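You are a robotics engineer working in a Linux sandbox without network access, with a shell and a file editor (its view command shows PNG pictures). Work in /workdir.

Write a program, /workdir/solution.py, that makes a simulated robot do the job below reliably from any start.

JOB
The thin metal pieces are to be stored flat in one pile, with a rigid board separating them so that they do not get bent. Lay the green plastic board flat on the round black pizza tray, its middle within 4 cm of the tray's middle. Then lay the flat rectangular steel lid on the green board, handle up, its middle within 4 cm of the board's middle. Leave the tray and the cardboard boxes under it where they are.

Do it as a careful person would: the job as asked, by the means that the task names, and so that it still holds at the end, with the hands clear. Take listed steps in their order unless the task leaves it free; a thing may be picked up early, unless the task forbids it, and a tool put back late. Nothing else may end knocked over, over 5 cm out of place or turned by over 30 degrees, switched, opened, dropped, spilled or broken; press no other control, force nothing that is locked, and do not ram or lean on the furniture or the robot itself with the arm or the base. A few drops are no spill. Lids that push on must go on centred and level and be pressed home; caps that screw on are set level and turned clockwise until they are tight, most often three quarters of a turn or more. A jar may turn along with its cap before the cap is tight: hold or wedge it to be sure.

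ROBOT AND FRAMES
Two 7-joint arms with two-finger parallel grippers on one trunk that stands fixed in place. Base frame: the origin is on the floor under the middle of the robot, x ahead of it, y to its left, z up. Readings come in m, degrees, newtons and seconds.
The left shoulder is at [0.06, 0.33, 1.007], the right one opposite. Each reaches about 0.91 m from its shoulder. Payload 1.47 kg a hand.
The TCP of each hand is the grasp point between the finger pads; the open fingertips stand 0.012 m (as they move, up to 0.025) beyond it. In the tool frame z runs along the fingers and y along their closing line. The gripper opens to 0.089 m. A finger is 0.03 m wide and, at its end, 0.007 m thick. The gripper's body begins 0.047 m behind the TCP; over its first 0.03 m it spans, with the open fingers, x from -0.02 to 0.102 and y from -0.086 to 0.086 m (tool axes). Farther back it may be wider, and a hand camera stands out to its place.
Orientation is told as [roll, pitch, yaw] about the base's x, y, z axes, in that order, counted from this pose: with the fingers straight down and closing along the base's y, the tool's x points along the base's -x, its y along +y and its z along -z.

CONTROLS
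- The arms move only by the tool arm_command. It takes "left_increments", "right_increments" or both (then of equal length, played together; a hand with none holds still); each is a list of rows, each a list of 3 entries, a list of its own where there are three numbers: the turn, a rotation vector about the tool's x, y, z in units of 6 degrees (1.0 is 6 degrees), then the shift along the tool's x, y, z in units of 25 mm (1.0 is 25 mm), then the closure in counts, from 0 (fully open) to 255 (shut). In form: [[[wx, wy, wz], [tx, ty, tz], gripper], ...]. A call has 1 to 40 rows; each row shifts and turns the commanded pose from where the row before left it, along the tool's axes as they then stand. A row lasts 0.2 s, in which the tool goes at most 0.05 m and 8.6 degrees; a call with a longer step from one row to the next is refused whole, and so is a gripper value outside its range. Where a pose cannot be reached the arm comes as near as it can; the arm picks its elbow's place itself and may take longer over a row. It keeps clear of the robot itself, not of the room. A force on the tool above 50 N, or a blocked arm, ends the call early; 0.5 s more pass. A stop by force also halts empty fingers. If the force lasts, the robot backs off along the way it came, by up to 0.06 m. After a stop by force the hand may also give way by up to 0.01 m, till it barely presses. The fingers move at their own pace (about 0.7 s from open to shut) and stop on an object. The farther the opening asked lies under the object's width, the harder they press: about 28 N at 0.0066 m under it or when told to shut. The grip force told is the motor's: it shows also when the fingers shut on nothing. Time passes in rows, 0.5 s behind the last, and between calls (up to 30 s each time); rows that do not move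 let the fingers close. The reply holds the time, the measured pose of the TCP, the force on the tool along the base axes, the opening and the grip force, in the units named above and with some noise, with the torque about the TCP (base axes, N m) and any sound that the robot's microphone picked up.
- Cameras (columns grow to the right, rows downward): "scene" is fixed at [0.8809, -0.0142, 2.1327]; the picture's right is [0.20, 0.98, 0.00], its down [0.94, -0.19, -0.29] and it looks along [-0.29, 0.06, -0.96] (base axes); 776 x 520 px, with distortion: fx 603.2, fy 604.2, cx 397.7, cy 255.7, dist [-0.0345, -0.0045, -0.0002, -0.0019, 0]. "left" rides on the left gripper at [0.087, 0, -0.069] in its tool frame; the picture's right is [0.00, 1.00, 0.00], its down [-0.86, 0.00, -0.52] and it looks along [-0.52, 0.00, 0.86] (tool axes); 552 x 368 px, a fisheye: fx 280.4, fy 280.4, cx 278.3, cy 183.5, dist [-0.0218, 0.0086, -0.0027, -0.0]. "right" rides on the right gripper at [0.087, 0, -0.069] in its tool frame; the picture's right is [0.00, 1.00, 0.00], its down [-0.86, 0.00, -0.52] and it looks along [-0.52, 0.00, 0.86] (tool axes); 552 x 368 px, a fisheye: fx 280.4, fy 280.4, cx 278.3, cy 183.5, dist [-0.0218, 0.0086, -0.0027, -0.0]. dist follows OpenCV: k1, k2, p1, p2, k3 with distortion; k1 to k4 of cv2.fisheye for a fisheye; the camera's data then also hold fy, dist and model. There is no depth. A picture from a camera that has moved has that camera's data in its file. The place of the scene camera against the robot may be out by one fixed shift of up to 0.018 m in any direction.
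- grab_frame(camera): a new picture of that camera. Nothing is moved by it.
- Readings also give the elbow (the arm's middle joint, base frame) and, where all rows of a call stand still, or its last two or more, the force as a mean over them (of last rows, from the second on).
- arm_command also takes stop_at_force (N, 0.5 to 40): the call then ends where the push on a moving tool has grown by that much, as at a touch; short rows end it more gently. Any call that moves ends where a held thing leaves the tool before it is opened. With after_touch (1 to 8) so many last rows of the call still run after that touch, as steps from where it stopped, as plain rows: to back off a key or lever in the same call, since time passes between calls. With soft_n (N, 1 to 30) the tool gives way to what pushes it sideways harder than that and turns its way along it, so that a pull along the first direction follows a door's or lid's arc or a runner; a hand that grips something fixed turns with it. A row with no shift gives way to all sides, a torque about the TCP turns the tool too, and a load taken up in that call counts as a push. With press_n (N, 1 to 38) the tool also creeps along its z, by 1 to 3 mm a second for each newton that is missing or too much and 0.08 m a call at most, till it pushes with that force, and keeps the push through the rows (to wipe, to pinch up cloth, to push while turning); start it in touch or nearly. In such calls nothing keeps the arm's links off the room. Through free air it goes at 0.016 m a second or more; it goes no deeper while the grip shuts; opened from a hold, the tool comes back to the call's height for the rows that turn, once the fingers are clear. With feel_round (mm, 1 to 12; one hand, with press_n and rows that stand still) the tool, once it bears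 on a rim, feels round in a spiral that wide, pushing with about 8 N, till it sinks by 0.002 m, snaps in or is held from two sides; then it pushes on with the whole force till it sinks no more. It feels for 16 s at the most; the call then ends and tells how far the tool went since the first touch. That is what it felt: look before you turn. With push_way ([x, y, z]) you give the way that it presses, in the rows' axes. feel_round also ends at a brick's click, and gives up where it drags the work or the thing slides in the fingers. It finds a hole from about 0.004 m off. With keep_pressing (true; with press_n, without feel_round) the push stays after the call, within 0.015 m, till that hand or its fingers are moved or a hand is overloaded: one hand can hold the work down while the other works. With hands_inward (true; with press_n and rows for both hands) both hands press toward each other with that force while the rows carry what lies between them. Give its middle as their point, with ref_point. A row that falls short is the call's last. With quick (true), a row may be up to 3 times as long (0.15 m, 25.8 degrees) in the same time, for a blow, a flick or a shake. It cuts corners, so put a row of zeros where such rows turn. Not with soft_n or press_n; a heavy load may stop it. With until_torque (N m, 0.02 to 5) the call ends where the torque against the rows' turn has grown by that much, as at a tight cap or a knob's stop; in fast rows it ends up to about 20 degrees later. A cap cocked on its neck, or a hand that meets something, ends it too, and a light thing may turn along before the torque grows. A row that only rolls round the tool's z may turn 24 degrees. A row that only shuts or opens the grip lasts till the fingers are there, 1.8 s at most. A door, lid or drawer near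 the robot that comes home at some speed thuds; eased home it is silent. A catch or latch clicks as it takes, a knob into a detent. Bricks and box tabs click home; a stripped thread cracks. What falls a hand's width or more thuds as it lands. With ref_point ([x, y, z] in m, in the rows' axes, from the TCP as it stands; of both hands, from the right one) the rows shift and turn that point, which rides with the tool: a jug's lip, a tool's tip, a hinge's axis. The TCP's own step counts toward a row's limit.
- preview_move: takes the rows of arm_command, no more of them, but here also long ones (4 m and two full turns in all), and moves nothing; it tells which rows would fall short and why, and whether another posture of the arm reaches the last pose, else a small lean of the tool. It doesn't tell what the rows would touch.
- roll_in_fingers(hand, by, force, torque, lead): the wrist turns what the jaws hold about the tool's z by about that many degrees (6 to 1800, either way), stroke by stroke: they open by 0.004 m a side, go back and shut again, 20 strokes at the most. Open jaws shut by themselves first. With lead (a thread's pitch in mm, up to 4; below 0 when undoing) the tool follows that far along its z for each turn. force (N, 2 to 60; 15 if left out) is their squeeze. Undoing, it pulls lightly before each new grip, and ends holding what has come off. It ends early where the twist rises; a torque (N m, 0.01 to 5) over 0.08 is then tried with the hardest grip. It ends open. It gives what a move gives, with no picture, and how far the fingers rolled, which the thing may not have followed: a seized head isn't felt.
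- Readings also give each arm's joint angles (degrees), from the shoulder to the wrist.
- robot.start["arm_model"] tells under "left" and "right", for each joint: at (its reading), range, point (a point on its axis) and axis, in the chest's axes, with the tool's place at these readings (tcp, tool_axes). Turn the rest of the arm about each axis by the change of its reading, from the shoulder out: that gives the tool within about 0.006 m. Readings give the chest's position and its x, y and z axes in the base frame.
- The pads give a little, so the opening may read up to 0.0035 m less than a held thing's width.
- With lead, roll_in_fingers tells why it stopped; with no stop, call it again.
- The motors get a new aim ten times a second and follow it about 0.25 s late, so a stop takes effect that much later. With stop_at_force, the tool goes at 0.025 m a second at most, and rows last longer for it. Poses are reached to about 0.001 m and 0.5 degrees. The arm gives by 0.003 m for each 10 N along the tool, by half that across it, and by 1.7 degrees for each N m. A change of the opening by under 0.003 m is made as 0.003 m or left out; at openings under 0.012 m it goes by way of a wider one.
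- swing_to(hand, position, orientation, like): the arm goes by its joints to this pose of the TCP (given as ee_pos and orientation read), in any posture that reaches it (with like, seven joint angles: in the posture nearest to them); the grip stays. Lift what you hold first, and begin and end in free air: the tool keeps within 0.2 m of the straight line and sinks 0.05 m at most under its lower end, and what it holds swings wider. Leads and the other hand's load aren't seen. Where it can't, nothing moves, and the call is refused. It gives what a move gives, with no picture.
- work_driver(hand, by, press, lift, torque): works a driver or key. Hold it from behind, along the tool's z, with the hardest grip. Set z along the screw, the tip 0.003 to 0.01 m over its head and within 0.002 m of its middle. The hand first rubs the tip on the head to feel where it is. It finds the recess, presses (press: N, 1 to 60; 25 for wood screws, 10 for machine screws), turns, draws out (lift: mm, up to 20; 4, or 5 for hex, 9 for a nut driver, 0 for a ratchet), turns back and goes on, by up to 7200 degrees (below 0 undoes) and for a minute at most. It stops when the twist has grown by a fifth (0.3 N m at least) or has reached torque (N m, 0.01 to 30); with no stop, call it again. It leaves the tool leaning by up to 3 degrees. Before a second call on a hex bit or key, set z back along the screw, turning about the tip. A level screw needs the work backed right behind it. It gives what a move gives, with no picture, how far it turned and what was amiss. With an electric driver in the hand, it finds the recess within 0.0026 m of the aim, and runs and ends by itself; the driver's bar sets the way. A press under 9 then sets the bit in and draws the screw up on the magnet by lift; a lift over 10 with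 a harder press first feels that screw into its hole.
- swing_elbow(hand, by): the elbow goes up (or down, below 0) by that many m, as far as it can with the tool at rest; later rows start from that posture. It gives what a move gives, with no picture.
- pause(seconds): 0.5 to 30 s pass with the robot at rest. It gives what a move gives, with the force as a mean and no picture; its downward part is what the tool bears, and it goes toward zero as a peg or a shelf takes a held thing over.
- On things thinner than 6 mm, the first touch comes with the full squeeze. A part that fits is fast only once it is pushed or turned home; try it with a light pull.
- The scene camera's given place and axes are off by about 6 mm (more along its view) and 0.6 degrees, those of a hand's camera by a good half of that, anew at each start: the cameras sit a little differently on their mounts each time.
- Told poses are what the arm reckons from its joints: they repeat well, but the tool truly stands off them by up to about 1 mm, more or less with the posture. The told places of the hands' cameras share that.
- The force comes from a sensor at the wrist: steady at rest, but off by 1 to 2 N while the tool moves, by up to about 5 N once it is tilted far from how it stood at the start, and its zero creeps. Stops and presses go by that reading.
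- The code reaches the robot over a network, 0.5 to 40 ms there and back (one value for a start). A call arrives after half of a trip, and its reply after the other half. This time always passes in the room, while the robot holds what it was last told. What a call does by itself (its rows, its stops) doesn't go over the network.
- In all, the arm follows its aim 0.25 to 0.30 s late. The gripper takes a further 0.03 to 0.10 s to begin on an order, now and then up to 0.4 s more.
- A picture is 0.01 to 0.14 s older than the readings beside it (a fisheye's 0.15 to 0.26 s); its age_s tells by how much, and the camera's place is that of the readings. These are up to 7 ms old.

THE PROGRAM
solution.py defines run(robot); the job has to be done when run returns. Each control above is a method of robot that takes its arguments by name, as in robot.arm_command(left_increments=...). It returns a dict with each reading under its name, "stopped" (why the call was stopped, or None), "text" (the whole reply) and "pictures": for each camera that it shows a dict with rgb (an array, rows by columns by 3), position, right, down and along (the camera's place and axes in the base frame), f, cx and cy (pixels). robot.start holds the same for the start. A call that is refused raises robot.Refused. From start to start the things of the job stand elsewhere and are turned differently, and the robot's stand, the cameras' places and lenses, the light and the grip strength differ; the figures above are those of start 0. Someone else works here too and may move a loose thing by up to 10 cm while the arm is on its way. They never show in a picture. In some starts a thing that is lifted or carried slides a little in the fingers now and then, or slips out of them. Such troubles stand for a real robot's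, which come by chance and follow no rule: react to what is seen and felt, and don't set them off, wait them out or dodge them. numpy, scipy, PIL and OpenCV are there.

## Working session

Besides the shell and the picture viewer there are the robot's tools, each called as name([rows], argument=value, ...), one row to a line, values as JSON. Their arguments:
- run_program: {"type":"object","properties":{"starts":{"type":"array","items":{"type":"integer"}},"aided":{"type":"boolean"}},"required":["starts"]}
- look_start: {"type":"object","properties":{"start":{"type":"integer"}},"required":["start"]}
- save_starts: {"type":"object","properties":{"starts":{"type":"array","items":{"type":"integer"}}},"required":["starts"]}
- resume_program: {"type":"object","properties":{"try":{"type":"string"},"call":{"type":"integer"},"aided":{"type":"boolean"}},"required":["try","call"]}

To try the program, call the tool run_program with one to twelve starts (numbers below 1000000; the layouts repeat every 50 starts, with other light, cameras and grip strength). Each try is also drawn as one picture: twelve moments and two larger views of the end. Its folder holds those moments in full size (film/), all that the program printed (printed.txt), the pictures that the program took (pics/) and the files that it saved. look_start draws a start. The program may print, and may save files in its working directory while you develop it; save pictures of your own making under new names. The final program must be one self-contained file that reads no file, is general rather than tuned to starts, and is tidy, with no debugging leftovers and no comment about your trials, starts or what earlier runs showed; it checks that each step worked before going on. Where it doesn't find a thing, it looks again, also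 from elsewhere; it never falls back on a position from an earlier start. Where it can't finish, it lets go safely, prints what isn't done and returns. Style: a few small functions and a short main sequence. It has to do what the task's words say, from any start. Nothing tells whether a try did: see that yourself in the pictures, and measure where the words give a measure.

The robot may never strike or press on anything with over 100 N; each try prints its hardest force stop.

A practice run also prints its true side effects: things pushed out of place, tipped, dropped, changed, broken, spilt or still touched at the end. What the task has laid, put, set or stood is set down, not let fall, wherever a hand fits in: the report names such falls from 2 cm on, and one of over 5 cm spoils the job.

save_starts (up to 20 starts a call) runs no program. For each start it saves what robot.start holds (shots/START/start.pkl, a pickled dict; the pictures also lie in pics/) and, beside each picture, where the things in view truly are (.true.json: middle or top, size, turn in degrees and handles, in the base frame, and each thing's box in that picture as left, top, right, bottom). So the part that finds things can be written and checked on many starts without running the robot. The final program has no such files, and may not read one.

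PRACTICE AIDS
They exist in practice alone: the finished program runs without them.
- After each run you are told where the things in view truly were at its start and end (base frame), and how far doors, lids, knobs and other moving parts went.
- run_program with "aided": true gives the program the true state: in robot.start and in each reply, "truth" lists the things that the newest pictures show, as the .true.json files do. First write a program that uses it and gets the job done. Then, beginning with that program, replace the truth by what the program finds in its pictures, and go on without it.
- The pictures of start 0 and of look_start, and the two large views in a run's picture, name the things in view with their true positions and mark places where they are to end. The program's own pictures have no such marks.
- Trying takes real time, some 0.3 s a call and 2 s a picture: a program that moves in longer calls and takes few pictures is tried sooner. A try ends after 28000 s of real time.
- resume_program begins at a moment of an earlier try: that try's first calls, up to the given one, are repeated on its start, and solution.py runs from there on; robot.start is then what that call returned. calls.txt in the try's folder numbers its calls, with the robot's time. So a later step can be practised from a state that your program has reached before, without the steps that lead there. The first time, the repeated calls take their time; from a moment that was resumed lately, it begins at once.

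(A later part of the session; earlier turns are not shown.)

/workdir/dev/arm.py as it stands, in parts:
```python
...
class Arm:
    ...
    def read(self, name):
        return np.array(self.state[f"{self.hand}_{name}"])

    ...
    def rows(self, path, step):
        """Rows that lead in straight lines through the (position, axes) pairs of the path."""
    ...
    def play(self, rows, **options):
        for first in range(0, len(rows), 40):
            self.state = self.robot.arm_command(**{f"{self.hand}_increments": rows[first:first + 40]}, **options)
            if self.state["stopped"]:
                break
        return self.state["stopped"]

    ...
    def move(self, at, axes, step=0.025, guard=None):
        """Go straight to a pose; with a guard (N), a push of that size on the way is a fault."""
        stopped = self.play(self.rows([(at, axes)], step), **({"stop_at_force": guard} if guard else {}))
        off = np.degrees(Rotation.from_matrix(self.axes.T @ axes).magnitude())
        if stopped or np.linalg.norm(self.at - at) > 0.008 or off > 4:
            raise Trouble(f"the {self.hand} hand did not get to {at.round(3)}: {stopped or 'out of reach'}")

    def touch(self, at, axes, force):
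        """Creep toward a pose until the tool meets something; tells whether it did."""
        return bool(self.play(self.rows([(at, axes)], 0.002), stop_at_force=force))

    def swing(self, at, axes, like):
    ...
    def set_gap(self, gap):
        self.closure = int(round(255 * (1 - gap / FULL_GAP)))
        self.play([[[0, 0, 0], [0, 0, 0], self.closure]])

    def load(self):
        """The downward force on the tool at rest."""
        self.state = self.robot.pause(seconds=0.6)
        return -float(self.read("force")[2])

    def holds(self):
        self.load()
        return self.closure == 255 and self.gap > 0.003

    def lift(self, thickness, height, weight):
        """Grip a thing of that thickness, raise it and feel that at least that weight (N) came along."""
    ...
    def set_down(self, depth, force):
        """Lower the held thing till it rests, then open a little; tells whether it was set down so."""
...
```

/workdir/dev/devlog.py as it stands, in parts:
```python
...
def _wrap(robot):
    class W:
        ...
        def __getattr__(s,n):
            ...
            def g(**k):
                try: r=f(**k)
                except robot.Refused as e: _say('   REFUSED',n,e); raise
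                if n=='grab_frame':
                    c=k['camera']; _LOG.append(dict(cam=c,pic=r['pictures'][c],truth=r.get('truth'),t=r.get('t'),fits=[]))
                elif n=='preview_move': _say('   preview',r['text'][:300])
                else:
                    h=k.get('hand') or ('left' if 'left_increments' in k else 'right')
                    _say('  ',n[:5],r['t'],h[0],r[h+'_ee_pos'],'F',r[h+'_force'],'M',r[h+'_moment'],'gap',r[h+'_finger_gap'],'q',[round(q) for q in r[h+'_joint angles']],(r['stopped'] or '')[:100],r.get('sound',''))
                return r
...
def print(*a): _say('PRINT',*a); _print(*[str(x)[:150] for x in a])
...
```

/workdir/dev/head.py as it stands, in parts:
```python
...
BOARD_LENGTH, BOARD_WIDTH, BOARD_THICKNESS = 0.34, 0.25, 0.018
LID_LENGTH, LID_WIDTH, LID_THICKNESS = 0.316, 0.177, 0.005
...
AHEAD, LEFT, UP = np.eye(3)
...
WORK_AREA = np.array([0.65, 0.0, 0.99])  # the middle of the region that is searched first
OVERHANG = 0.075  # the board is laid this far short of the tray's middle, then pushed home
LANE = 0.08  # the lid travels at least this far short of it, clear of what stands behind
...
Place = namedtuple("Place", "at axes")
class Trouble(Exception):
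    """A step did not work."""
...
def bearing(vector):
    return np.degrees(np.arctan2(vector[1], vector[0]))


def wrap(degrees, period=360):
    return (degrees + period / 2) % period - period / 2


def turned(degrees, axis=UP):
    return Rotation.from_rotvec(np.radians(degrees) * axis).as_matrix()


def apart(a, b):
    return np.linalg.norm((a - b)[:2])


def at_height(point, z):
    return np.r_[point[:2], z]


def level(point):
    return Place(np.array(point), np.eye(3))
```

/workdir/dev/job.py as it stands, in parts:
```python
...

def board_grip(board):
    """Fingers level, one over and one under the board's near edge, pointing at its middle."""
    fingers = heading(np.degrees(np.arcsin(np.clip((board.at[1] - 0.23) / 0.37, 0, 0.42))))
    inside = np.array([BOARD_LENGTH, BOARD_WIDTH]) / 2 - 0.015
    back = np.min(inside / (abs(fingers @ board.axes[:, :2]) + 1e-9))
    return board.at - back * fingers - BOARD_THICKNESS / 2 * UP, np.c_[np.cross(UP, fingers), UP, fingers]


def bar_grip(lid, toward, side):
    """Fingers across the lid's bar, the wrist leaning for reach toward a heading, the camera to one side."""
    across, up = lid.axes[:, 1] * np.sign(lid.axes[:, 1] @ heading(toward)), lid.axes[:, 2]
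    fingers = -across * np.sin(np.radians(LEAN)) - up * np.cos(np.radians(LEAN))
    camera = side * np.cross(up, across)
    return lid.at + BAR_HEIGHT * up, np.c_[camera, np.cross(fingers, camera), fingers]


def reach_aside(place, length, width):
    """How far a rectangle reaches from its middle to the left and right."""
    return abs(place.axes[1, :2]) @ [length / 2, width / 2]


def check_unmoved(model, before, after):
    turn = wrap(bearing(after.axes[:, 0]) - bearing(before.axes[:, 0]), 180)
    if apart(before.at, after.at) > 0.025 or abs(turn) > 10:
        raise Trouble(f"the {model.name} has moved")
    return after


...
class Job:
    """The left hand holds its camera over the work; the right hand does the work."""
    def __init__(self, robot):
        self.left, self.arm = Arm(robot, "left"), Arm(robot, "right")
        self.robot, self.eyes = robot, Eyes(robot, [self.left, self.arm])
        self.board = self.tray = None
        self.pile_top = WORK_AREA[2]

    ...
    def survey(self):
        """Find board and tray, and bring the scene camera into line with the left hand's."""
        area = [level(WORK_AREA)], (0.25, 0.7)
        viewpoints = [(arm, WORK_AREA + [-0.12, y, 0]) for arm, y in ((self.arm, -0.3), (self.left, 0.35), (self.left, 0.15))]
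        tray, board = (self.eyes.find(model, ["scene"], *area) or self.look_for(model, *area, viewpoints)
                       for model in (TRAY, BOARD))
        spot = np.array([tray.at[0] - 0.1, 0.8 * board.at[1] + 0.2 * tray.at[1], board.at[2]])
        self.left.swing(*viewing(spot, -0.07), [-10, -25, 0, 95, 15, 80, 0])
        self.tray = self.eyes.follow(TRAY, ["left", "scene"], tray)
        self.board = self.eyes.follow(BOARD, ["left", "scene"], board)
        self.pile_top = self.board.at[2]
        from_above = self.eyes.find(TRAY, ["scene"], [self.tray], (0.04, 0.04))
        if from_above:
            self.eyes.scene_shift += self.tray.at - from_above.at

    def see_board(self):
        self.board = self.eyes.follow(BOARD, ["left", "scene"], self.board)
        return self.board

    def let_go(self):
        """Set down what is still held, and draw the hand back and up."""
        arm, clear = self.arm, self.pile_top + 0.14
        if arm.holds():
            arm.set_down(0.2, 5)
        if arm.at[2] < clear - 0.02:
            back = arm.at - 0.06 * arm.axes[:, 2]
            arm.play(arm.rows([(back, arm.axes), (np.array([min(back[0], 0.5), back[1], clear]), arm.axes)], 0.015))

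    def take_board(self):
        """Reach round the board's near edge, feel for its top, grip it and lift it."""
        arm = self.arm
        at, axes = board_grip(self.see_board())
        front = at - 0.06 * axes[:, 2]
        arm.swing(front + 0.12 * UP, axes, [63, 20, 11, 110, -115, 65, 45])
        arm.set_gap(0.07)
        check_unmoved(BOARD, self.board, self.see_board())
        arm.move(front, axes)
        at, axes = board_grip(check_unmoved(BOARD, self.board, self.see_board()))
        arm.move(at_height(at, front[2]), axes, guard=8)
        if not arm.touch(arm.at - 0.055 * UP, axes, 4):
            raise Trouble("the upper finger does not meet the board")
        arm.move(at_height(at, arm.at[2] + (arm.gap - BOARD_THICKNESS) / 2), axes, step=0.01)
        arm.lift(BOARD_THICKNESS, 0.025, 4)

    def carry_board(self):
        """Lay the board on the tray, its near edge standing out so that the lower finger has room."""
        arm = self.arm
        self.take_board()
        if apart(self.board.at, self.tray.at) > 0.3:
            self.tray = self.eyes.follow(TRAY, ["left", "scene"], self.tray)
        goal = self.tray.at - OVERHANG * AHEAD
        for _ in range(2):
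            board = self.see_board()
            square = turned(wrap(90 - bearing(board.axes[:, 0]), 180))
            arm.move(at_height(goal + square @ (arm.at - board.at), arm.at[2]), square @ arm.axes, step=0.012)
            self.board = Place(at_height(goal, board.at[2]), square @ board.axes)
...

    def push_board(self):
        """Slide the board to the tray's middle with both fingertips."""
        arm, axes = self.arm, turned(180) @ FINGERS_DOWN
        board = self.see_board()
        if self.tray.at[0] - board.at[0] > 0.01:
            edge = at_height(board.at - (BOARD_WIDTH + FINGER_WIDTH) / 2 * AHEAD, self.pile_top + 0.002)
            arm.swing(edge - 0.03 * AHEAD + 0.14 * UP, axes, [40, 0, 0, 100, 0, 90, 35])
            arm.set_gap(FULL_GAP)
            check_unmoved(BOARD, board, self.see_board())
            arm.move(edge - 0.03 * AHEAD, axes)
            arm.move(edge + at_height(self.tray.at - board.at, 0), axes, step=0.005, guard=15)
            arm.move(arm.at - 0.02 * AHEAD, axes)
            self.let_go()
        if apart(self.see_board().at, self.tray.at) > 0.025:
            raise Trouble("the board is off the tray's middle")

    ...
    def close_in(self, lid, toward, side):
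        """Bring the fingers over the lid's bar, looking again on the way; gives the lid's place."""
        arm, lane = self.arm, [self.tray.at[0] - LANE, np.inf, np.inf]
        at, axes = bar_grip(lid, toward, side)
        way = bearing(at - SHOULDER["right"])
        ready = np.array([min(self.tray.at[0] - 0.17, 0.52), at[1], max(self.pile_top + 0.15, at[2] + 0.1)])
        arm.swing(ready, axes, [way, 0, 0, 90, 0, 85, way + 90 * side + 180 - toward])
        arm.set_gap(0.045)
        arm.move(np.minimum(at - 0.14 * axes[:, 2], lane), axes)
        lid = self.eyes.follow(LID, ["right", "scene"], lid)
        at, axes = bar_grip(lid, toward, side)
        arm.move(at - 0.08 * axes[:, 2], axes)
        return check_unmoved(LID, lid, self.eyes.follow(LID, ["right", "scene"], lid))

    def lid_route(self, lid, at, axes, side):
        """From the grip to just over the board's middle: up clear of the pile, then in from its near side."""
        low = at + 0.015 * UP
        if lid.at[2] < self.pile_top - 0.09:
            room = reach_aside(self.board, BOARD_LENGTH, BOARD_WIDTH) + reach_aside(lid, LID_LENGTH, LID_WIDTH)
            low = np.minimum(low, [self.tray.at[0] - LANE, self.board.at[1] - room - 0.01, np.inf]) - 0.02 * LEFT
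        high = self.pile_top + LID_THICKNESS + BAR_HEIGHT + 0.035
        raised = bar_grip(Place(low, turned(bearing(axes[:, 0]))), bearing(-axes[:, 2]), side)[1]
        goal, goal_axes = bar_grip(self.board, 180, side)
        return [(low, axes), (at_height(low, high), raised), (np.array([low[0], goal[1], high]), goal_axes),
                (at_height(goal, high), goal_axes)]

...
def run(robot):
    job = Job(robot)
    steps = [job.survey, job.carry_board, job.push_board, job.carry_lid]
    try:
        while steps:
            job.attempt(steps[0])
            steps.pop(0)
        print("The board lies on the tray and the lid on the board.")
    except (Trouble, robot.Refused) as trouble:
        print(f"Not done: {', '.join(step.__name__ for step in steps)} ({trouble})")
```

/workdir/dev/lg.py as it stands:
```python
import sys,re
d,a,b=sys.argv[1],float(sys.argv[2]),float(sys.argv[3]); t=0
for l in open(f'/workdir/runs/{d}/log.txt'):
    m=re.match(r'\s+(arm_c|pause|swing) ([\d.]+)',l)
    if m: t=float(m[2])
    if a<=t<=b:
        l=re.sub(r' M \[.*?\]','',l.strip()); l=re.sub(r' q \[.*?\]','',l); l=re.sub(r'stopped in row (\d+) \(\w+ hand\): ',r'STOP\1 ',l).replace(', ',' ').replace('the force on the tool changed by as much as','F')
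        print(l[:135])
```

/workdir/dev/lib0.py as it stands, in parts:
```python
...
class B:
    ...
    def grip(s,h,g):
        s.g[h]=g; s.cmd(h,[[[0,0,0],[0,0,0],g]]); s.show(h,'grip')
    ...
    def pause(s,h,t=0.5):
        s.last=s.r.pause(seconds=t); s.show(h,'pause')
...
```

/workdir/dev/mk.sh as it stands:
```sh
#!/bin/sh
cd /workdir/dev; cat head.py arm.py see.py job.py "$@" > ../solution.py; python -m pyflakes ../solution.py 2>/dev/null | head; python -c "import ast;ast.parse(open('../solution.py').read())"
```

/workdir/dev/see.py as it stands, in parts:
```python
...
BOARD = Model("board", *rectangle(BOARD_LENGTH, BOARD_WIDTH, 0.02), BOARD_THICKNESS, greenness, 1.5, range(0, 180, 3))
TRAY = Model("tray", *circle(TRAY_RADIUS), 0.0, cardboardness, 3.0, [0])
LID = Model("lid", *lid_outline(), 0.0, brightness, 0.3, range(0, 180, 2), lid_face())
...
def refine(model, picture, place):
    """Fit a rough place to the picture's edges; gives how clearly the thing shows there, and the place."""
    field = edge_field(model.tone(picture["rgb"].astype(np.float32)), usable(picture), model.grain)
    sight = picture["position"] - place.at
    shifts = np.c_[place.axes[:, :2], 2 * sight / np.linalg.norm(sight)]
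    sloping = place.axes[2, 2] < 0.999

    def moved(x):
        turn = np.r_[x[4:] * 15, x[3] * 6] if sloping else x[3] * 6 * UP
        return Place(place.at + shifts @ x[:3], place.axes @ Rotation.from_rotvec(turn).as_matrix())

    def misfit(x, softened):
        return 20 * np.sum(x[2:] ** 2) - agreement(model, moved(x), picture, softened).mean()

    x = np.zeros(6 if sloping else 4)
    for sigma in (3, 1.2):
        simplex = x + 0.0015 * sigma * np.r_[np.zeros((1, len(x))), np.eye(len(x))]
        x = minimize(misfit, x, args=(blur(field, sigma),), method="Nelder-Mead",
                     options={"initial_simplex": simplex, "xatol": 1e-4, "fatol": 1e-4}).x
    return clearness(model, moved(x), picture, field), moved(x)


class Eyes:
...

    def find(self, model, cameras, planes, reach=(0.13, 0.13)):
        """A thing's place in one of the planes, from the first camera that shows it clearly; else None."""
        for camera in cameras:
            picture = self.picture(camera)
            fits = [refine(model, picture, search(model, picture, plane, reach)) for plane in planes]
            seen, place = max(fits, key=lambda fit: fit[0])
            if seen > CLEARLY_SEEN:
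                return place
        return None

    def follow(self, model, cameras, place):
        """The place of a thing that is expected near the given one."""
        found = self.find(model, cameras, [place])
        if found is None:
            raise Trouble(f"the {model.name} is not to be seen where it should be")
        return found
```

run_program(starts=[58,59,61,62,63,65], aided=true)

```text
start 58: the program ran to its end; ended at 147 s after 100 calls; force stops 0; side effects: none; picture: runs/014_start58/film.png
truly, at the start (base frame, m): prep board middle [0.631, 0.347, 0.989], turned 91.0 degrees; pizza tray middle [0.67, -0.01, 0.969], turned 90.0 degrees; pan lid middle [0.573, -0.375, 0.898], turned 16.0 degrees; pizza box middle [0.67, -0.01, 0.94], turned 90.0 degrees; pizza box middle [0.67, -0.01, 0.9], turned 90.0 degrees
truly, at the end (base frame, m): prep board middle [0.671, -0.006, 0.986], turned 90.0 degrees; pizza tray middle [0.671, -0.01, 0.969], turned 90.0 degrees; pan lid middle [0.673, -0.013, 1.013], turned 0.0 degrees; pizza box middle [0.671, -0.01, 0.94], turned 90.0 degrees; pizza box middle [0.67, -0.01, 0.9], turned 90.0 degrees; small steel pan middle [0.638, 0.35, 0.93], turned 90.0 degrees; cup drawer middle [0.613, 0.07, 0.734], slid to 0.0 (shut 0.0, open 0.32)
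truly, parts that move: label printer print button slides from 0 (shut) to 4 (open) mm: -0 at the start, -0 to -0 on the way, -0 at the end; cup drawer slides from 0 (shut) to 320 (open) mm: 0 at the start, 0 to 0 on the way, 0 at the end; label printer roll cover turns from 0 (shut) to 100 (open) degrees: 0 at the start, 0 to 0 on the way, 0 at the end; water urn tap lever turns from 0 (shut) to 60 (open) degrees: 0 at the start, 0 to 0 on the way, 0 at the end; water urn heat dial turns from 180 (shut) to 0 (open) degrees: 180 at the start, 180 to 180 on the way, 180 at the end; garnish drawer slides from 0 (shut) to 320 (open) mm: 0 at the start, 0 to 0 on the way, 0 at the end
carry_lid: dev drop at -0.15
The board lies on the tray and the lid on the board.

start 59: the program ran to its end; ended at 180 s after 121 calls; force stops 0; side effects: none; picture: runs/014_start59/film.png
truly, at the start (base frame, m): prep board middle [0.631, 0.347, 0.989], turned 91.0 degrees; pizza tray middle [0.67, -0.01, 0.969], turned 90.0 degrees; pan lid middle [0.61, -0.4, 0.898], turned 14.0 degrees; pizza box middle [0.67, -0.01, 0.94], turned 90.0 degrees; label scale tare button middle [0.686, 0.74, 0.944], slid to -0.0 (shut 0.0, open 0.002)
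truly, at the end (base frame, m): prep board middle [0.674, -0.006, 0.986], turned 90.0 degrees; pizza tray middle [0.671, -0.01, 0.969], turned 90.0 degrees; pan lid middle [0.682, -0.011, 1.013], turned 0.0 degrees; pizza box middle [0.671, -0.01, 0.94], turned 90.0 degrees; pizza box middle [0.67, -0.01, 0.9], turned 90.0 degrees; cup drawer middle [0.613, 0.07, 0.734], slid to 0.0 (shut 0.0, open 0.32); small steel pan middle [0.638, 0.35, 0.93], turned 90.0 degrees
truly, parts that move: label scale tare button slides from 0 (shut) to 2 (open) mm: -0 at the start, -0 to -0 on the way, -0 at the end; label printer roll cover turns from 0 (shut) to 100 (open) degrees: 0 at the start, 0 to 0 on the way, 0 at the end; cup drawer slides from 0 (shut) to 320 (open) mm: 0 at the start, 0 to 0 on the way, 0 at the end; water urn tap lever turns from 0 (shut) to 60 (open) degrees: 0 at the start, 0 to 0 on the way, 0 at the end; water urn heat dial turns from 180 (shut) to 0 (open) degrees: 180 at the start, 180 to 180 on the way, 180 at the end; garnish drawer slides from 0 (shut) to 320 (open) mm: 0 at the start, 0 to 0 on the way, 0 at the end; radio volume knob turns from 0 (shut) to 270 (open) degrees: 0 at the start, 0 to 0 on the way, 0 at the end; radio tuning knob turns from 0 (shut) to 270 (open) degrees: 0 at the start, 0 to 0 on the way, 0 at the end
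carry_lid: the fingers closed to 0.0000 m, not to 0.008 m
carry_lid: dev drop at -0.25
The board lies on the tray and the lid on the board.

start 61: the program ran to its end; ended at 153 s after 101 calls; force stops 0; side effects: none; picture: runs/014_start61/film.png
truly, at the start (base frame, m): prep board middle [0.63, 0.347, 0.989], turned 91.0 degrees; pizza tray middle [0.67, -0.01, 0.969], turned 90.0 degrees; pan lid middle [0.616, -0.383, 0.898], turned -8.0 degrees; pizza box middle [0.67, -0.01, 0.94], turned 90.0 degrees; pizza box middle [0.67, -0.01, 0.9], turned 90.0 degrees
truly, at the end (base frame, m): prep board middle [0.671, -0.005, 0.986], turned 90.0 degrees; pizza tray middle [0.672, -0.009, 0.969], turned 90.0 degrees; pan lid middle [0.675, -0.003, 1.013], turned 0.0 degrees; pizza box middle [0.671, -0.01, 0.94], turned 90.0 degrees; pizza box middle [0.67, -0.01, 0.9], turned 90.0 degrees; small steel pan middle [0.638, 0.35, 0.93], turned 90.0 degrees; cup drawer middle [0.613, 0.07, 0.734], slid to 0.0 (shut 0.0, open 0.32)
truly, parts that move: label printer print button slides from 0 (shut) to 4 (open) mm: -0 at the start, -0 to -0 on the way, -0 at the end; label printer roll cover turns from 0 (shut) to 100 (open) degrees: 0 at the start, 0 to 0 on the way, 0 at the end; cup drawer slides from 0 (shut) to 320 (open) mm: 0 at the start, 0 to 0 on the way, 0 at the end; water urn tap lever turns from 0 (shut) to 60 (open) degrees: 0 at the start, 0 to 0 on the way, 0 at the end; water urn heat dial turns from 180 (shut) to 0 (open) degrees: 180 at the start, 180 to 180 on the way, 180 at the end; garnish drawer slides from 0 (shut) to 320 (open) mm: 0 at the start, 0 to 0 on the way, 0 at the end
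carry_lid: dev drop at -0.25
The board lies on the tray and the lid on the board.

start 62: the program ran to its end; ended at 144 s after 98 calls; force stops 0; side effects: none; picture: runs/014_start62/film.png
truly, at the start (base frame, m): prep board middle [0.63, 0.297, 0.989], turned 91.0 degrees; pizza tray middle [0.67, -0.06, 0.969], turned 90.0 degrees; pan lid middle [0.556, -0.419, 0.898], turned 175.0 degrees; pizza box middle [0.67, -0.06, 0.94], turned 90.0 degrees; label scale tare button middle [0.686, 0.69, 0.944], slid to -0.0 (shut 0.0, open 0.002); pizza box middle [0.67, -0.06, 0.9], turned 90.0 degrees
truly, at the end (base frame, m): prep board middle [0.672, -0.055, 0.986], turned 90.0 degrees; pizza tray middle [0.671, -0.06, 0.969], turned 90.0 degrees; pan lid middle [0.681, -0.052, 1.013], turned -179.0 degrees; pizza box middle [0.671, -0.06, 0.94], turned 90.0 degrees; pizza box middle [0.67, -0.06, 0.9], turned 90.0 degrees; small steel pan middle [0.638, 0.3, 0.93], turned 90.0 degrees; cup drawer middle [0.613, 0.02, 0.734], slid to 0.0 (shut 0.0, open 0.32)
truly, parts that move: label scale tare button slides from 0 (shut) to 2 (open) mm: -0 at the start, -0 to -0 on the way, -0 at the end; label printer print button slides from 0 (shut) to 4 (open) mm: -0 at the start, -0 to -0 on the way, -0 at the end; label printer roll cover turns from 0 (shut) to 100 (open) degrees: 0 at the start, 0 to 0 on the way, 0 at the end; cup drawer slides from 0 (shut) to 320 (open) mm: 0 at the start, 0 to 0 on the way, 0 at the end; ramekin drawer slides from 0 (shut) to 320 (open) mm: 0 at the start, 0 to 0 on the way, 0 at the end; water urn tap lever turns from 0 (shut) to 60 (open) degrees: 0 at the start, 0 to 0 on the way, 0 at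 the end; water urn heat dial turns from 180 (shut) to 0 (open) degrees: 180 at the start, 180 to 180 on the way, 180 at the end; garnish drawer slides from 0 (shut) to 320 (open) mm: 0 at the start, 0 to 0 on the way, 0 at the end
carry_lid: the right hand did not get to [ 0.56  -0.438  1.062]: stopped in row 7 (right hand): the held thing left the tool; the commanded pose is no
The board lies on the tray and the lid on the board.

start 63: the program ran to its end; ended at 155 s after 100 calls; force stops 0; side effects: none; picture: runs/014_start63/film.png
truly, at the start (base frame, m): prep board middle [0.63, 0.347, 0.989], turned 91.0 degrees; pizza tray middle [0.67, -0.01, 0.969], turned 90.0 degrees; pan lid middle [0.597, -0.372, 0.898], turned 157.0 degrees
truly, at the end (base frame, m): prep board middle [0.675, -0.005, 0.986], turned 90.0 degrees; pizza tray middle [0.672, -0.009, 0.969], turned 90.0 degrees; pan lid middle [0.68, -0.004, 1.013], turned -179.0 degrees; pizza box middle [0.671, -0.01, 0.94], turned 90.0 degrees; pizza box middle [0.67, -0.01, 0.9], turned 90.0 degrees; small steel pan middle [0.638, 0.35, 0.93], turned 90.0 degrees; cup drawer middle [0.613, 0.07, 0.734], slid to 0.0 (shut 0.0, open 0.32)
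truly, parts that move: label printer roll cover turns from 0 (shut) to 100 (open) degrees: 0 at the start, 0 to 0 on the way, 0 at the end; cup drawer slides from 0 (shut) to 320 (open) mm: 0 at the start, 0 to 0 on the way, 0 at the end; water urn tap lever turns from 0 (shut) to 60 (open) degrees: 0 at the start, 0 to 0 on the way, 0 at the end; water urn heat dial turns from 180 (shut) to 0 (open) degrees: 180 at the start, 180 to 180 on the way, 180 at the end; garnish drawer slides from 0 (shut) to 320 (open) mm: 0 at the start, 0 to 0 on the way, 0 at the end
carry_lid: dev drop at -0.19
The board lies on the tray and the lid on the board.

start 65: the program ran to its end; ended at 177 s after 126 calls; force stops 0; side effects: none; picture: runs/014_start65/film.png
truly, at the start (base frame, m): prep board middle [0.631, 0.247, 0.989], turned 91.0 degrees; pizza tray middle [0.67, -0.11, 0.969], turned 90.0 degrees; pan lid middle [0.584, -0.479, 0.898], turned -159.0 degrees; label scale tare button middle [0.686, 0.64, 0.944], slid to -0.0 (shut 0.0, open 0.002); pizza box middle [0.67, -0.11, 0.94], turned 90.0 degrees; pizza box middle [0.67, -0.11, 0.9], turned 90.0 degrees
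truly, at the end (base frame, m): prep board middle [0.674, -0.106, 0.986], turned 90.0 degrees; pizza tray middle [0.671, -0.11, 0.969], turned 90.0 degrees; pan lid middle [0.681, -0.118, 1.013], turned -180.0 degrees; pizza box middle [0.671, -0.11, 0.94], turned 90.0 degrees; pizza box middle [0.67, -0.11, 0.9], turned 90.0 degrees; small steel pan middle [0.638, 0.25, 0.93], turned 90.0 degrees; cup drawer middle [0.613, -0.03, 0.734], slid to 0.0 (shut 0.0, open 0.32)
truly, parts that move: label scale tare button slides from 0 (shut) to 2 (open) mm: -0 at the start, -0 to -0 on the way, -0 at the end; label printer print button slides from 0 (shut) to 4 (open) mm: -0 at the start, -0 to -0 on the way, -0 at the end; label printer roll cover turns from 0 (shut) to 100 (open) degrees: 0 at the start, 0 to 0 on the way, 0 at the end; cup drawer slides from 0 (shut) to 320 (open) mm: 0 at the start, 0 to 0 on the way, 0 at the end; ramekin drawer slides from 0 (shut) to 320 (open) mm: 0 at the start, 0 to 0 on the way, 0 at the end; water urn tap lever turns from 0 (shut) to 60 (open) degrees: 0 at the start, 0 to 0 on the way, 0 at the end; water urn heat dial turns from 180 (shut) to 0 (open) degrees: 180 at the start, 180 to 180 on the way, 180 at the end; garnish drawer slides from 0 (shut) to 320 (open) mm: 0 at the start, 0 to 0 on the way, 0 at the end
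carry_lid: the lid is not to be seen where it should be
carry_lid: the lid is not to be seen where it should be
carry_lid: dev drop at -0.22
The board lies on the tray and the lid on the board.
```

```bash
cd /workdir; cat > dev/sees.py <<'E'
import sys,re
# best lid fit of each picture
for d in sys.argv[1:]:
    print(d); best={}; order=[]
    for l in open(f'/workdir/runs/{d}/log.txt'):
        m=re.match(r'\s+see#(\d+) (\w+) lid (-?[\d.]+) (.*)',l)
        if m:
            if m[1] not in best: order.append(m[1]); best[m[1]]=[]
            best[m[1]].append((float(m[3]),m[2],m[4]))
        elif l.startswith('PRINT'): order.append(l.strip()[6:70])
    for k in order:
        if k in best:
            b=sorted(best[k],reverse=True); t=re.sub(r'^\[.*?\] ','',b[0][2]).replace(', ',' ')
            print('  ',k,b[0][1],b[0][0],f'({b[1][0]})' if len(b)>1 else '',t)
        else: print('   --',k)
E
python dev/sees.py 014_start58 014_start59 014_start61 014_start63 014_start65
```

```text
014_start58
   16 right 0.94 (0.86) yaw -74 tilt 5 err [3 -2 -11] 0.4 true [0.573 -0.375 0.898] tilt 0
   17 right 0.67  yaw -73 tilt 3 err [-1 1 -11] 0.5 true [0.573 -0.375 0.898] tilt 0
   18 right 0.61  yaw -74 tilt 2 err [-1 2 -10] -0.3 true [0.573 -0.375 0.898] tilt 0
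   -- carry_lid: dev drop at -0.15
   20 right 0.92 (0.86) yaw -83 tilt 0 err [-2 -1 -10] 0.6 true [0.575 -0.162 1.012] tilt 1
   21 right 0.74  yaw -85 tilt 0 err [1 4 -12] -0.7 true [0.575 -0.162 1.012] tilt 1
   22 right 0.58  yaw -84 tilt 0 err [-1 4 -9] -0.3 true [0.575 -0.162 1.012] tilt 1
   23 left 0.89  yaw -90 tilt 0 err [1 -6 -14] 0.1 true [0.673 -0.013 1.013] tilt 1
   -- The board lies on the tray and the lid on the board.
014_start59
   16 right 0.92 (0.92) yaw -76 tilt 3 err [3 1 2] -0.1 true [0.61 -0.4 0.898] tilt 0
   17 right 0.72  yaw -77 tilt 3 err [0 -3 7] -0.7 true [0.61 -0.4 0.898] tilt 0
   18 right 0.57  yaw -75 tilt 0 err [-4 -1 3] 1.2 true [0.61 -0.4 0.898] tilt 0
   -- carry_lid: the fingers closed to 0.0000 m, not to 0.008 m
   20 right 0.89 (0.38) yaw -76 tilt 0 err [0 1 -3] -0.1 true [0.684 -0.449 0.898] tilt 1
   21 right 0.78  yaw -76 tilt 0 err [-2 2 -1] 0.3 true [0.684 -0.449 0.898] tilt 1
   22 right 0.52  yaw -77 tilt 0 err [1 -6 5] -0.6 true [0.684 -0.449 0.898] tilt 1
   -- carry_lid: dev drop at -0.25
   24 right 0.93 (0.93) yaw -89 tilt 23 err [2 6 3] 0.3 true [0.606 -0.3 0.96] tilt 24
   25 right 0.78  yaw 90 tilt 22 err [-1 6 2] -1.4 true [0.606 -0.3 0.96] tilt 24
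   26 right 0.64  yaw -90 tilt 23 err [-1 6 4] -0.8 true [0.606 -0.3 0.96] tilt 24
   27 left 0.65  yaw 90 tilt 0 err [5 1 -14] -0.0 true [0.682 -0.011 1.013] tilt 1
   -- The board lies on the tray and the lid on the board.
014_start61
   16 right 0.86 (0.46) yaw 82 tilt 0 err [4 3 2] 0.2 true [0.616 -0.383 0.898] tilt 0
   17 right 0.52  yaw 82 tilt 0 err [0 -9 2] -0.1 true [0.616 -0.383 0.898] tilt 0
   18 right 0.4  yaw 82 tilt 0 err [2 -7 3] -0.2 true [0.616 -0.383 0.898] tilt 0
   19 scene 0.68  yaw 82 tilt 0 err [-1 -1 -15] 0.2 true [0.616 -0.383 0.898] tilt 0
   -- carry_lid: dev drop at -0.25
   21 right 0.86 (0.86) yaw 87 tilt 24 err [3 9 2] 0.1 true [0.59 -0.291 0.961] tilt 25
   22 right 0.7  yaw 87 tilt 24 err [2 -3 4] -0.5 true [0.59 -0.291 0.961] tilt 25
   23 right 0.59  yaw 87 tilt 24 err [2 -3 3] -0.0 true [0.59 -0.291 0.961] tilt 25
   24 left 0.78  yaw -90 tilt 0 err [3 2 -3] 0.1 true [0.675 -0.003 1.013] tilt 1
   -- The board lies on the tray and the lid on the board.
014_start63
   16 right 0.9 (0.89) yaw 68 tilt 4 err [4 7 -3] 0.8 true [0.597 -0.372 0.898] tilt 0
   17 right 0.75  yaw 67 tilt 3 err [2 -5 0] 0.1 true [0.597 -0.372 0.898] tilt 0
   18 right 0.58  yaw 68 tilt 2 err [-4 -11 3] 0.7 true [0.597 -0.372 0.898] tilt 0
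   -- carry_lid: dev drop at -0.19
   20 right 0.93 (0.93) yaw 89 tilt 20 err [8 19 0] -1.3 true [0.585 -0.281 0.963] tilt 26
   21 right 0.71  yaw 89 tilt 24 err [5 0 6] -0.8 true [0.585 -0.281 0.963] tilt 26
   22 right 0.59  yaw -89 tilt 26 err [4 -1 1] 1.2 true [0.585 -0.281 0.963] tilt 26
   23 left 0.83  yaw -89 tilt 0 err [4 1 -11] 0.1 true [0.68 -0.004 1.013] tilt 1
   -- The board lies on the tray and the lid on the board.
014_start65
   16 right 0.92 (0.91) yaw -69 tilt 5 err [0 2 -8] -0.1 true [0.584 -0.479 0.898] tilt 0
   17 right 0.71  yaw -70 tilt 1 err [6 -1 -3] -1.0 true [0.584 -0.479 0.898] tilt 0
   18 right 0.06  yaw -89 tilt 1 err [-84 -83 -7] -20.1 true [0.584 -0.479 0.898] tilt 0
   19 scene 0.45  yaw -69 tilt 1 err [2 -1 -12] -0.3 true [0.584 -0.479 0.898] tilt 0
   -- carry_lid: the lid is not to be seen where it should be
   21 right 0.89 (0.89) yaw -69 tilt 6 err [1 3 -8] -0.2 true [0.584 -0.479 0.898] tilt 0
   22 right 0.7  yaw -70 tilt 2 err [6 10 -8] -1.2 true [0.584 -0.479 0.898] tilt 0
   23 right 0.04  yaw -90 tilt 2 err [-86 -81 -15] -20.7 true [0.584 -0.479 0.898] tilt 0
   24 scene 0.44  yaw -69 tilt 2 err [3 1 -9] 0.0 true [0.584 -0.479 0.898] tilt 0
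   -- carry_lid: the lid is not to be seen where it should be
   26 right 0.91 (0.9) yaw -69 tilt 0 err [1 8 -11] -0.1 true [0.584 -0.479 0.898] tilt 0
   27 right 0.68  yaw -70 tilt 0 err [5 1 -2] -0.9 true [0.584 -0.479 0.898] tilt 0
   28 right 0.49  yaw -70 tilt 0 err [7 2 -3] -0.7 true [0.584 -0.479 0.898] tilt 0
   -- carry_lid: dev drop at -0.22
   30 right 0.96 (0.96) yaw -90 tilt 24 err [1 12 -8] 0.4 true [0.604 -0.393 0.961] tilt 24
   31 right 0.73  yaw 88 tilt 23 err [10 13 0] -1.6 true [0.604 -0.393 0.961] tilt 24
   32 right 0.58  yaw 89 tilt 24 err [10 11 -2] -1.3 true [0.604 -0.393 0.961] tilt 24
   33 left 0.5  yaw -89 tilt 0 err [5 2 -8] 0.6 true [0.681 -0.118 1.013] tilt 1
   -- The board lies on the tray and the lid on the board.
```

```bash
cd /workdir; for d in runs/01[234]_*; do echo -n "$(basename $d) "; grep -E "see#(9|10) left board" $d/log.txt | sed -E 's/.*true \[[^,]*, [^,]*, ([0-9.]*)\] tilt ([0-9]*)/\1 t\2/' | tr '\n' ' '; echo; done | paste - - -; python - <<'E'
import pickle
L=pickle.load(open('/workdir/runs/014_start59/log.pkl','rb'))
print({t['name'] for e in L for t in e['truth']})
E
grep -E "see#(20|24|30) right lid" runs/014_start6[135]/log.txt | cut -c1-110 | sed 's/runs.014_//;s/.log.txt: *//' | awk '{print $1,$4,$11}' | paste - - - - - -; python dev/lg.py 014_start59 108 122 | grep -v see
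```

```text
012_start53 1.011 t1 1.011 t1 	012_start64 1.01 t1 1.012 t1 	013_start50 1.009 t1 1.01 t1 
013_start51 1.011 t2 1.011 t1 	013_start52 1.01 t1 1.01 t1 	013_start53 1.01 t1 1.011 t1 
013_start54 1.01 t2 1.011 t1 	013_start55 1.01 t1 1.009 t2 	013_start56 1.01 t3 1.001 t6 
013_start57 1.011 t1 1.01 t2 	013_start60 1.009 t2 1.008 t1 	013_start67 1.012 t1 1.011 t1 
013_start69 1.009 t2 1.01 t2 	013_start78 1.011 t1 1.011 t1 	014_start58 1.01 t1 1.012 t1 
014_start59 1.009 t1 1.011 t1 	014_start61 1.012 t1 1.01 t2 	014_start62 1.009 t2 1.0 t5 
014_start63 1.009 t2 1.004 t4 	014_start65 1.011 t1 1.012 t1 	
{'pizza box', 'cup drawer', 'water urn heat dial', 'teaspoon', 'label scale tare button', 'garnish drawer', 'label printer roll cover', 'small steel pan', 'radio volume knob', 'pizza tray', 'urn lid', 'water urn tap lever', 'pan lid', 'mug', 'water urn', 'prep board'}
start63see#20 0.59 0	start63see#20 0.18 0	start63see#20 0.93 20	start63see#20 0.93 20	start63see#20 0.93 20	start63see#20 0.92 20
start65see#30 0.62 0	start65see#30 0.41 0	start65see#30 0.96 24	start65see#30 0.96 24	start65see#30 0.96 24	start65see#30 0.96 25
arm_c 108.0 r [0.6789 -0.4561 0.9291] F [0.8 0.1 -0.2] gap 0.0444
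arm_c 109.2 r [0.6789 -0.4561 0.9291] F [0.9 0.2 0.1] gap 0.0156
arm_c 112.0 r [0.6866 -0.4539 0.9128] F [1.2 0.2 0.5] gap 0.0156 STOP12 F was asked; the commanded
arm_c 112.7 r [0.6862 -0.454 0.9149] F [0.9 0.3 -0.1] gap 0.0156
pause 113.8 r [0.6863 -0.454 0.9147] F [0.8 0.0 -0.1] gap 0.0156
arm_c 114.7 r [0.6864 -0.454 0.9142] F [0.9 0.2 -0.1] gap 0.0076
arm_c 116.0 r [0.6864 -0.4537 0.9297] F [0.8 0.1 -2.5] gap 0.0076
pause 117.2 r [0.6864 -0.4537 0.9296] F [0.7 0.3 -2.4] gap 0.0076
arm_c 119.3 r [0.5926 -0.4743 0.9305] F [1.0 0.1 -2.1] gap 0.0076
arm_c 122.0 r [0.5937 -0.4751 1.0584] F [0.8 0.3 -2.5] gap 0.0076
```

```bash
cd /workdir; for d in 013_start56 014_start62 014_start63; do echo $d; sed -n '/see#7 /,/see#11 /p' runs/$d/log.txt | sed -n '6,18p' | sed -E 's/ q \[.*//; s/, / /g; s/^ +//' | cut -c1-130; done; python - <<'E'
import json
print(open('/workdir/runs/013_start56/calls.txt').read()[:1800])
E
```

```text
013_start56
arm_c 21.2 r [0.526 0.2429 0.9884] F [-0.2 -0.4 1.7] M [0.14 0.0 0.01] gap 0.018
arm_c 24.1 r [0.5269 0.243 1.0133] F [-0.4 -0.7 -8.6] M [-0.04 0.94 0.09] gap 0.0188
pause 25.2 r [0.5267 0.2431 1.0132] F [-0.4 -0.6 -8.8] M [-0.04 0.92 0.06] gap 0.0188
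see#8 left tray 0.89 [0.677 -0.11 0.964] yaw 2 tilt 0 err [7 0 -14] 0.0 true [0.67 -0.11 0.969] tilt 0
see#9 left board 0.79 [0.635 0.25 1.006] yaw -89 tilt 0 err [4 2 -13] 0.5 true [0.631 0.248 1.01] tilt 3
arm_c 32.0 r [0.4925 -0.1132 1.0116] F [-0.2 -0.6 -8.1] M [0.04 0.88 0.09] gap 0.0216
see#10 left board 0.61 [0.604 -0.114 0.992] yaw -90 tilt 0 err [5 -1 -18] 1.0 true [0.599 -0.113 1.001] tilt 6
arm_c 32.9 r [0.4914 -0.108 1.0111] F [-0.7 -0.6 -8.2] M [0.02 0.9 0.06] gap 0.0216
arm_c 36.7 r [0.4914 -0.1078 0.9859] F [-0.1 -0.7 -2.5] M [0.13 0.57 0.06] gap 0.018
pause 37.8 r [0.4914 -0.1078 0.9861] F [-0.2 -0.7 -4.3] M [0.26 0.09 0.13] gap 0.018
arm_c 39.6 r [0.4914 -0.1077 0.984] F [-0.3 -0.9 -0.1] M [0.0 -0.03 0.12] gap 0.0316
pause 40.7 r [0.4915 -0.1077 0.9843] F [-0.3 -0.8 0.4] M [0.0 0.04 0.11] gap 0.0316
arm_c 44.4 r [0.4311 -0.11 1.1366] F [-0.3 -0.6 0.7] M [-0.01 0.09 0.06] gap 0.0316
014_start62
arm_c 20.8 r [0.5214 0.2787 0.9909] F [-1.0 0.2 0.1] M [-0.04 -0.11 -0.07] gap 0.018
arm_c 23.6 r [0.5224 0.2786 1.014] F [-0.4 0.4 -8.9] M [-0.18 0.95 -0.08] gap 0.0184
pause 24.8 r [0.5224 0.2785 1.014] F [-0.7 0.4 -9.0] M [-0.17 0.94 -0.08] gap 0.0184
see#8 left tray 0.73 [0.672 -0.056 0.973] yaw 1 tilt 0 err [2 4 -5] 0.0 true [0.67 -0.06 0.969] tilt 0
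see#9 left board 0.98 [0.631 0.3 1.012] yaw -88 tilt 0 err [0 2 -6] 0.7 true [0.631 0.298 1.009] tilt 2
arm_c 31.7 r [0.4874 -0.0745 1.0115] F [-0.7 0.5 -8.8] M [-0.06 0.83 -0.15] gap 0.0208
see#10 left board 0.88 [0.599 -0.061 1.0] yaw 90 tilt 0 err [0 -1 -9] 0.8 true [0.599 -0.06 1.0] tilt 5
arm_c 32.6 r [0.4847 -0.0705 1.0129] F [-1.0 0.2 -8.6] M [-0.04 0.85 0.03] gap 0.0212
arm_c 36.4 r [0.4853 -0.0706 0.9871] F [-0.9 0.4 -3.8] M [0.16 0.51 -0.08] gap 0.018
pause 37.5 r [0.4853 -0.0706 0.9871] F [-0.7 0.3 -4.1] M [0.09 0.28 -0.06] gap 0.018
arm_c 39.6 r [0.4844 -0.0702 0.9865] F [-0.7 0.2 0.0] M [-0.01 -0.01 -0.06] gap 0.032
pause 40.8 r [0.4845 -0.0702 0.9868] F [-0.8 0.4 0.1] M [-0.01 0.02 -0.08] gap 0.032
arm_c 44.3 r [0.4242 -0.0806 1.135] F [-0.8 0.0 -0.1] M [-0.01 -0.01 -0.04] gap 0.032
014_start63
arm_c 20.9 r [0.5212 0.3119 0.9895] F [1.8 -0.8 2.2] M [0.01 0.17 0.23] gap 0.0181
arm_c 23.2 r [0.5209 0.3122 1.0118] F [1.8 -0.8 -8.2] M [-0.34 1.08 0.24] gap 0.0181
pause 24.3 r [0.5207 0.3119 1.0123] F [2.2 -0.8 -8.2] M [-0.34 1.08 0.22] gap 0.0181
see#8 left tray 0.87 [0.675 -0.007 0.964] yaw 1 tilt 0 err [5 3 -14] 0.0 true [0.67 -0.01 0.969] tilt 0
see#9 left board 0.95 [0.629 0.349 1.01] yaw -88 tilt 0 err [-1 2 -8] 0.6 true [0.63 0.347 1.009] tilt 2
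arm_c 31.9 r [0.4902 -0.0412 1.0123] F [1.9 -0.8 -8.2] M [-0.33 1.12 0.2] gap 0.0199
see#10 left board 0.89 [0.609 -0.009 0.998] yaw -89 tilt 0 err [3 -1 -15] 0.8 true [0.606 -0.008 1.004] tilt 4
arm_c 33.0 r [0.4811 -0.0375 1.0124] F [2.2 -0.1 -7.9] M [-0.3 1.14 0.21] gap 0.0199
arm_c 37.0 r [0.4809 -0.0371 0.9862] F [2.1 -0.6 -1.8] M [-0.05 0.7 0.17] gap 0.0181
pause 38.1 r [0.4809 -0.0371 0.9863] F [2.1 -0.4 -2.4] M [-0.17 0.38 0.17] gap 0.0181
arm_c 40.3 r [0.4805 -0.0367 0.9846] F [1.9 -0.5 0.6] M [-0.03 0.11 0.16] gap 0.0315
pause 41.4 r [0.4805 -0.0367 0.9847] F [1.9 -0.7 0.5] M [-0.03 0.09 0.2] gap 0.0315
arm_c 45.0 r [0.4236 -0.0552 1.1347] F [1.9 -0.5 0.9] M [-0.03 0.13 0.17] gap 0.0315
1 0.0 s grab_frame
2 0.3 s grab_frame
3 4.5 s swing_to
4 4.5 s grab_frame
5 4.5 s grab_frame
6 4.7 s grab_frame
7 4.8 s grab_frame
8 9.0 s swing_to
9 9.9 s arm_command
10 9.9 s grab_frame
11 11.8 s arm_command
12 11.8 s grab_frame
13 14.9 s arm_command
14 17.6 s arm_command
15 18.8 s arm_command
16 19.9 s pause
17 21.2 s arm_command
18 24.1 s arm_command
19 25.2 s pause
20 25.2 s grab_frame
21 25.3 s grab_frame
22 32.0 s arm_command
23 32.0 s grab_frame
24 32.9 s arm_command
25 36.7 s arm_command
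26 37.8 s pause
27 39.6 s arm_command
28 40.7 s pause
29 44.4 s arm_command
30 44.4 s grab_frame
31 44.6 s grab_frame
32 47.7 s swing_to
33 48.8 s arm_command
34 48.8 s grab_frame
35 50.7 s arm_command
36 55.5 s arm_command
37 56.3 s arm_command
38 57.4 s pause
39 60.1 s arm_command
40 60.1 s grab_frame
41 60.3 s grab_frame
42 60.4 s grab_frame
43 61.2 s arm_command
44 63.7 s swing_to
45 63.7 s grab_frame
46 63.7 s grab_frame
47 66.7 s swing_to
48 67.8 s arm_command
49 69.4 s arm_command
50 69.4 s grab_frame
51 69.4 s grab_frame
52 69.4 s grab_frame
53 71.0 s arm_command
54 71.0 s preview_move
55 75.5 s arm_command
56 76.2 s arm_command
57 77.4 s arm_command
58 79.2 s arm_command
59 80.0 s arm_command
60 81.1 s pause
61 82.0 s arm_command
62 83.4 s arm_command
63 84.5 s pause
64 85.3 s arm_command
65 86.7 s arm_command
66 87.8 s pause
67 91.0 s arm_command
68 91.0 s grab_frame
69 91.1 s grab_frame
70 92.5 s arm_command
71 94.6 s swing_to
72 94.6 s grab_frame
73 94.7 s grab_frame
74 96.8 s swing_to
75 98.0 s arm_command
76 99.7 s arm_command
77 99.7 s grab_frame
78 99.7 s grab_frame
79 99.7 s grab_frame
80 101.4 s arm_command
81 101.4 s preview_move
82 106.1 s arm_command
83 106.9 s arm_command
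84 108.0 s arm_command
85 109.8 s arm_command
86 110.5 s arm_command
87 111.6 s pause
```

```bash
cd /workdir/dev; python - <<'E'
j=open('job.py').read()
j=j.replace('''def board_grip(board):
    """Fingers level, one over and one under the board's near edge, pointing at its middle."""''','''def board_grip(board, depth):
    """Fingers level, one over and one under the board, pointing at its middle from a depth inside its near edge."""''')
j=j.replace('''    inside = np.array([BOARD_LENGTH, BOARD_WIDTH]) / 2 - 0.015
    back = np.min(inside / (abs(fingers @ board.axes[:, :2]) + 1e-9))
''','''    back = np.min(np.array([BOARD_LENGTH, BOARD_WIDTH]) / 2 / (abs(fingers @ board.axes[:, :2]) + 1e-9)) - depth
''')
a=j.index('    def see_board'); b=j.index('    def push_board')
j=j[:a]+'''    def see_board(self):
        self.board = self.eyes.follow(BOARD, ["left", "scene"], level(self.board.at), (0.15, 0.45))
        return self.board

    def let_go(self):
        """Set down what is still held, and draw the hand back and up."""
        arm, clear = self.arm, self.pile_top + 0.14
        if arm.holds():
            arm.set_down(0.2, 5)
        if arm.at[2] < clear - 0.02:
            back = arm.at - 0.075 * arm.axes[:, 2]
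            arm.play(arm.rows([(back, arm.axes), (np.array([min(back[0], 0.5), back[1], clear]), arm.axes)], 0.015))

    def take_board(self, depth, height):
        """Reach round the board's near edge, feel for its top, grip it and lift it."""
        arm = self.arm
        at, axes = board_grip(self.see_board(), depth)
        front = at - (depth + 0.045) * axes[:, 2]
        arm.swing(front + 0.12 * UP, axes, [63, 20, 11, 110, -115, 65, 45])
        arm.set_gap(0.07)
        check_unmoved(BOARD, self.board, self.see_board())
        arm.move(front, axes)
        arm.move(at, axes, guard=8)
        check_unmoved(BOARD, self.board, self.see_board())
        if not arm.touch(at - 0.055 * UP, axes, 4):
            raise Trouble("the upper finger does not meet the board")
        arm.move(at_height(at, arm.at[2] + (arm.gap - BOARD_THICKNESS) / 2), axes, step=0.01)
        arm.lift(BOARD_THICKNESS, height, 4)

    def put_board(self):
        if not self.arm.set_down(0.06, 6):
            raise Trouble("the board was not set down")
        self.pile_top = self.arm.at[2] + BOARD_THICKNESS / 2
        self.let_go()

    def draw_out_board(self):
        """Bring the board's near edge far enough over its support for a deep, firm grip."""
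        if self.board_start[0] - self.see_board().at[0] < 0.02:
            self.take_board(0.015, 0.012)
            self.arm.move(self.arm.at + (self.board_start[0] - 0.028 - self.board.at[0]) * AHEAD, self.arm.axes, 0.008)
            self.put_board()
        if self.board_start[0] - self.see_board().at[0] < 0.02:
            raise Trouble("the board has not come forward")

    def carry_board(self):
        """Lay the board on the tray, its near edge standing out so that the lower finger has room."""
        arm = self.arm
        self.take_board(0.03, 0.03)
        if apart(self.board.at, self.tray.at) > 0.3:
            self.tray = self.eyes.follow(TRAY, ["left", "scene"], self.tray)
        goal = self.tray.at - OVERHANG * AHEAD
        for _ in range(2):
            board = self.see_board()
            square = turned(wrap(90 - bearing(board.axes[:, 0]), 180))
            arm.move(at_height(goal + square @ (arm.at - board.at), arm.at[2]), square @ arm.axes, step=0.012)
        self.put_board()
        if apart(self.see_board().at, goal) > 0.02:
            raise Trouble("the board does not lie where it was set down")

'''+j[b:]
j=j.replace('''        self.pile_top = self.board.at[2]
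''','''        self.board_start, self.pile_top = self.board.at, self.board.at[2]
''').replace("self.board = self.tray = None","self.board = self.board_start = self.tray = None")
j=j.replace("job.survey, job.carry_board","job.survey, job.draw_out_board, job.carry_board")
# lid changes
j=j.replace('''        lid = self.eyes.follow(LID, ["right", "scene"], lid)
        at, axes = bar_grip(lid, toward, side)
        arm.move(at - 0.08 * axes[:, 2], axes)
        return check_unmoved(LID, lid, self.eyes.follow(LID, ["right", "scene"], lid))
''','''        return self.eyes.follow(LID, ["right", "scene"], lid)
''')
j=j.replace('''            room = reach_aside(self.board, BOARD_LENGTH, BOARD_WIDTH) + reach_aside(lid, LID_LENGTH, LID_WIDTH)
            low = np.minimum(low, [self.tray.at[0] - LANE, self.board.at[1] - room - 0.01, np.inf]) - 0.02 * LEFT
''','''            room = reach_aside(self.board, BOARD_LENGTH, BOARD_WIDTH) + max(reach_aside(lid, LID_LENGTH, LID_WIDTH), 0.11)
            low[:2] = min(low[0], self.tray.at[0] - LANE), self.board.at[1] - room - 0.045
''')
j=j.replace('''def check_unmoved(model, before, after):''','''def check_unmoved(before, after):''').replace("check_unmoved(BOARD, ","check_unmoved(").replace('''        raise Trouble(f"the {model.name} has moved")
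    return after
''','''        raise Trouble("the board has moved")
''').replace("apart(before.at, after.at) > 0.025 or abs(turn) > 10","apart(before.at, after.at) > 0.015 or abs(turn) > 6")
open('job.py','w').write(j)
s=open('see.py').read()
s=s.replace('''    def follow(self, model, cameras, place):''','''    def follow(self, model, cameras, place, reach=(0.13, 0.13)):''').replace("found = self.find(model, cameras, [place])","found = self.find(model, cameras, [place], reach)").replace("def find(self, model, cameras, planes, reach=(0.13, 0.13)):","def find(self, model, cameras, planes, reach):")
s=s.replace("seen, place = max(fits, key=lambda fit: fit[0])","seen, place = max(fits, key=lambda fit: fit[0] - 0.12 * slopes(fit[1]))").replace("    sloping = place.axes[2, 2] < 0.999\n","").replace("if sloping else","if slopes(place) else")
open('see.py','w').write(s)
h=open('head.py').read()
h=h.replace("OVERHANG = 0.075","OVERHANG = 0.09")
h=h.replace('''    return Place(np.array(point), np.eye(3))
''','''    return Place(np.array(point), np.eye(3))


def slopes(place):
    return place.axes[2, 2] < 0.9999
''')
open('head.py','w').write(h)
d=open('devlog.py').read()
d=d.replace("'gap',r[h+'_finger_gap'],","'gap',r[h+'_finger_gap'],r[h+'_finger_force'],")
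open('devlog.py','w').write(d)
E
cat > deep.py <<'E'

_tb=Job.take_board
def _t(self,depth,height):
    _tb(self,depth,height)
    for k in range(3):
        self.arm.move(self.arm.at+[0,-.01 if k%2==0 else .01,0],self.arm.axes,step=.012) if k<2 else None
        self.arm.state=self.robot.pause(seconds=3); self.see_board()
Job.take_board=_t
Job.carry_lid=lambda self: None
E
./mk.sh devlog.py deep.py
```

```text
(no output)
```

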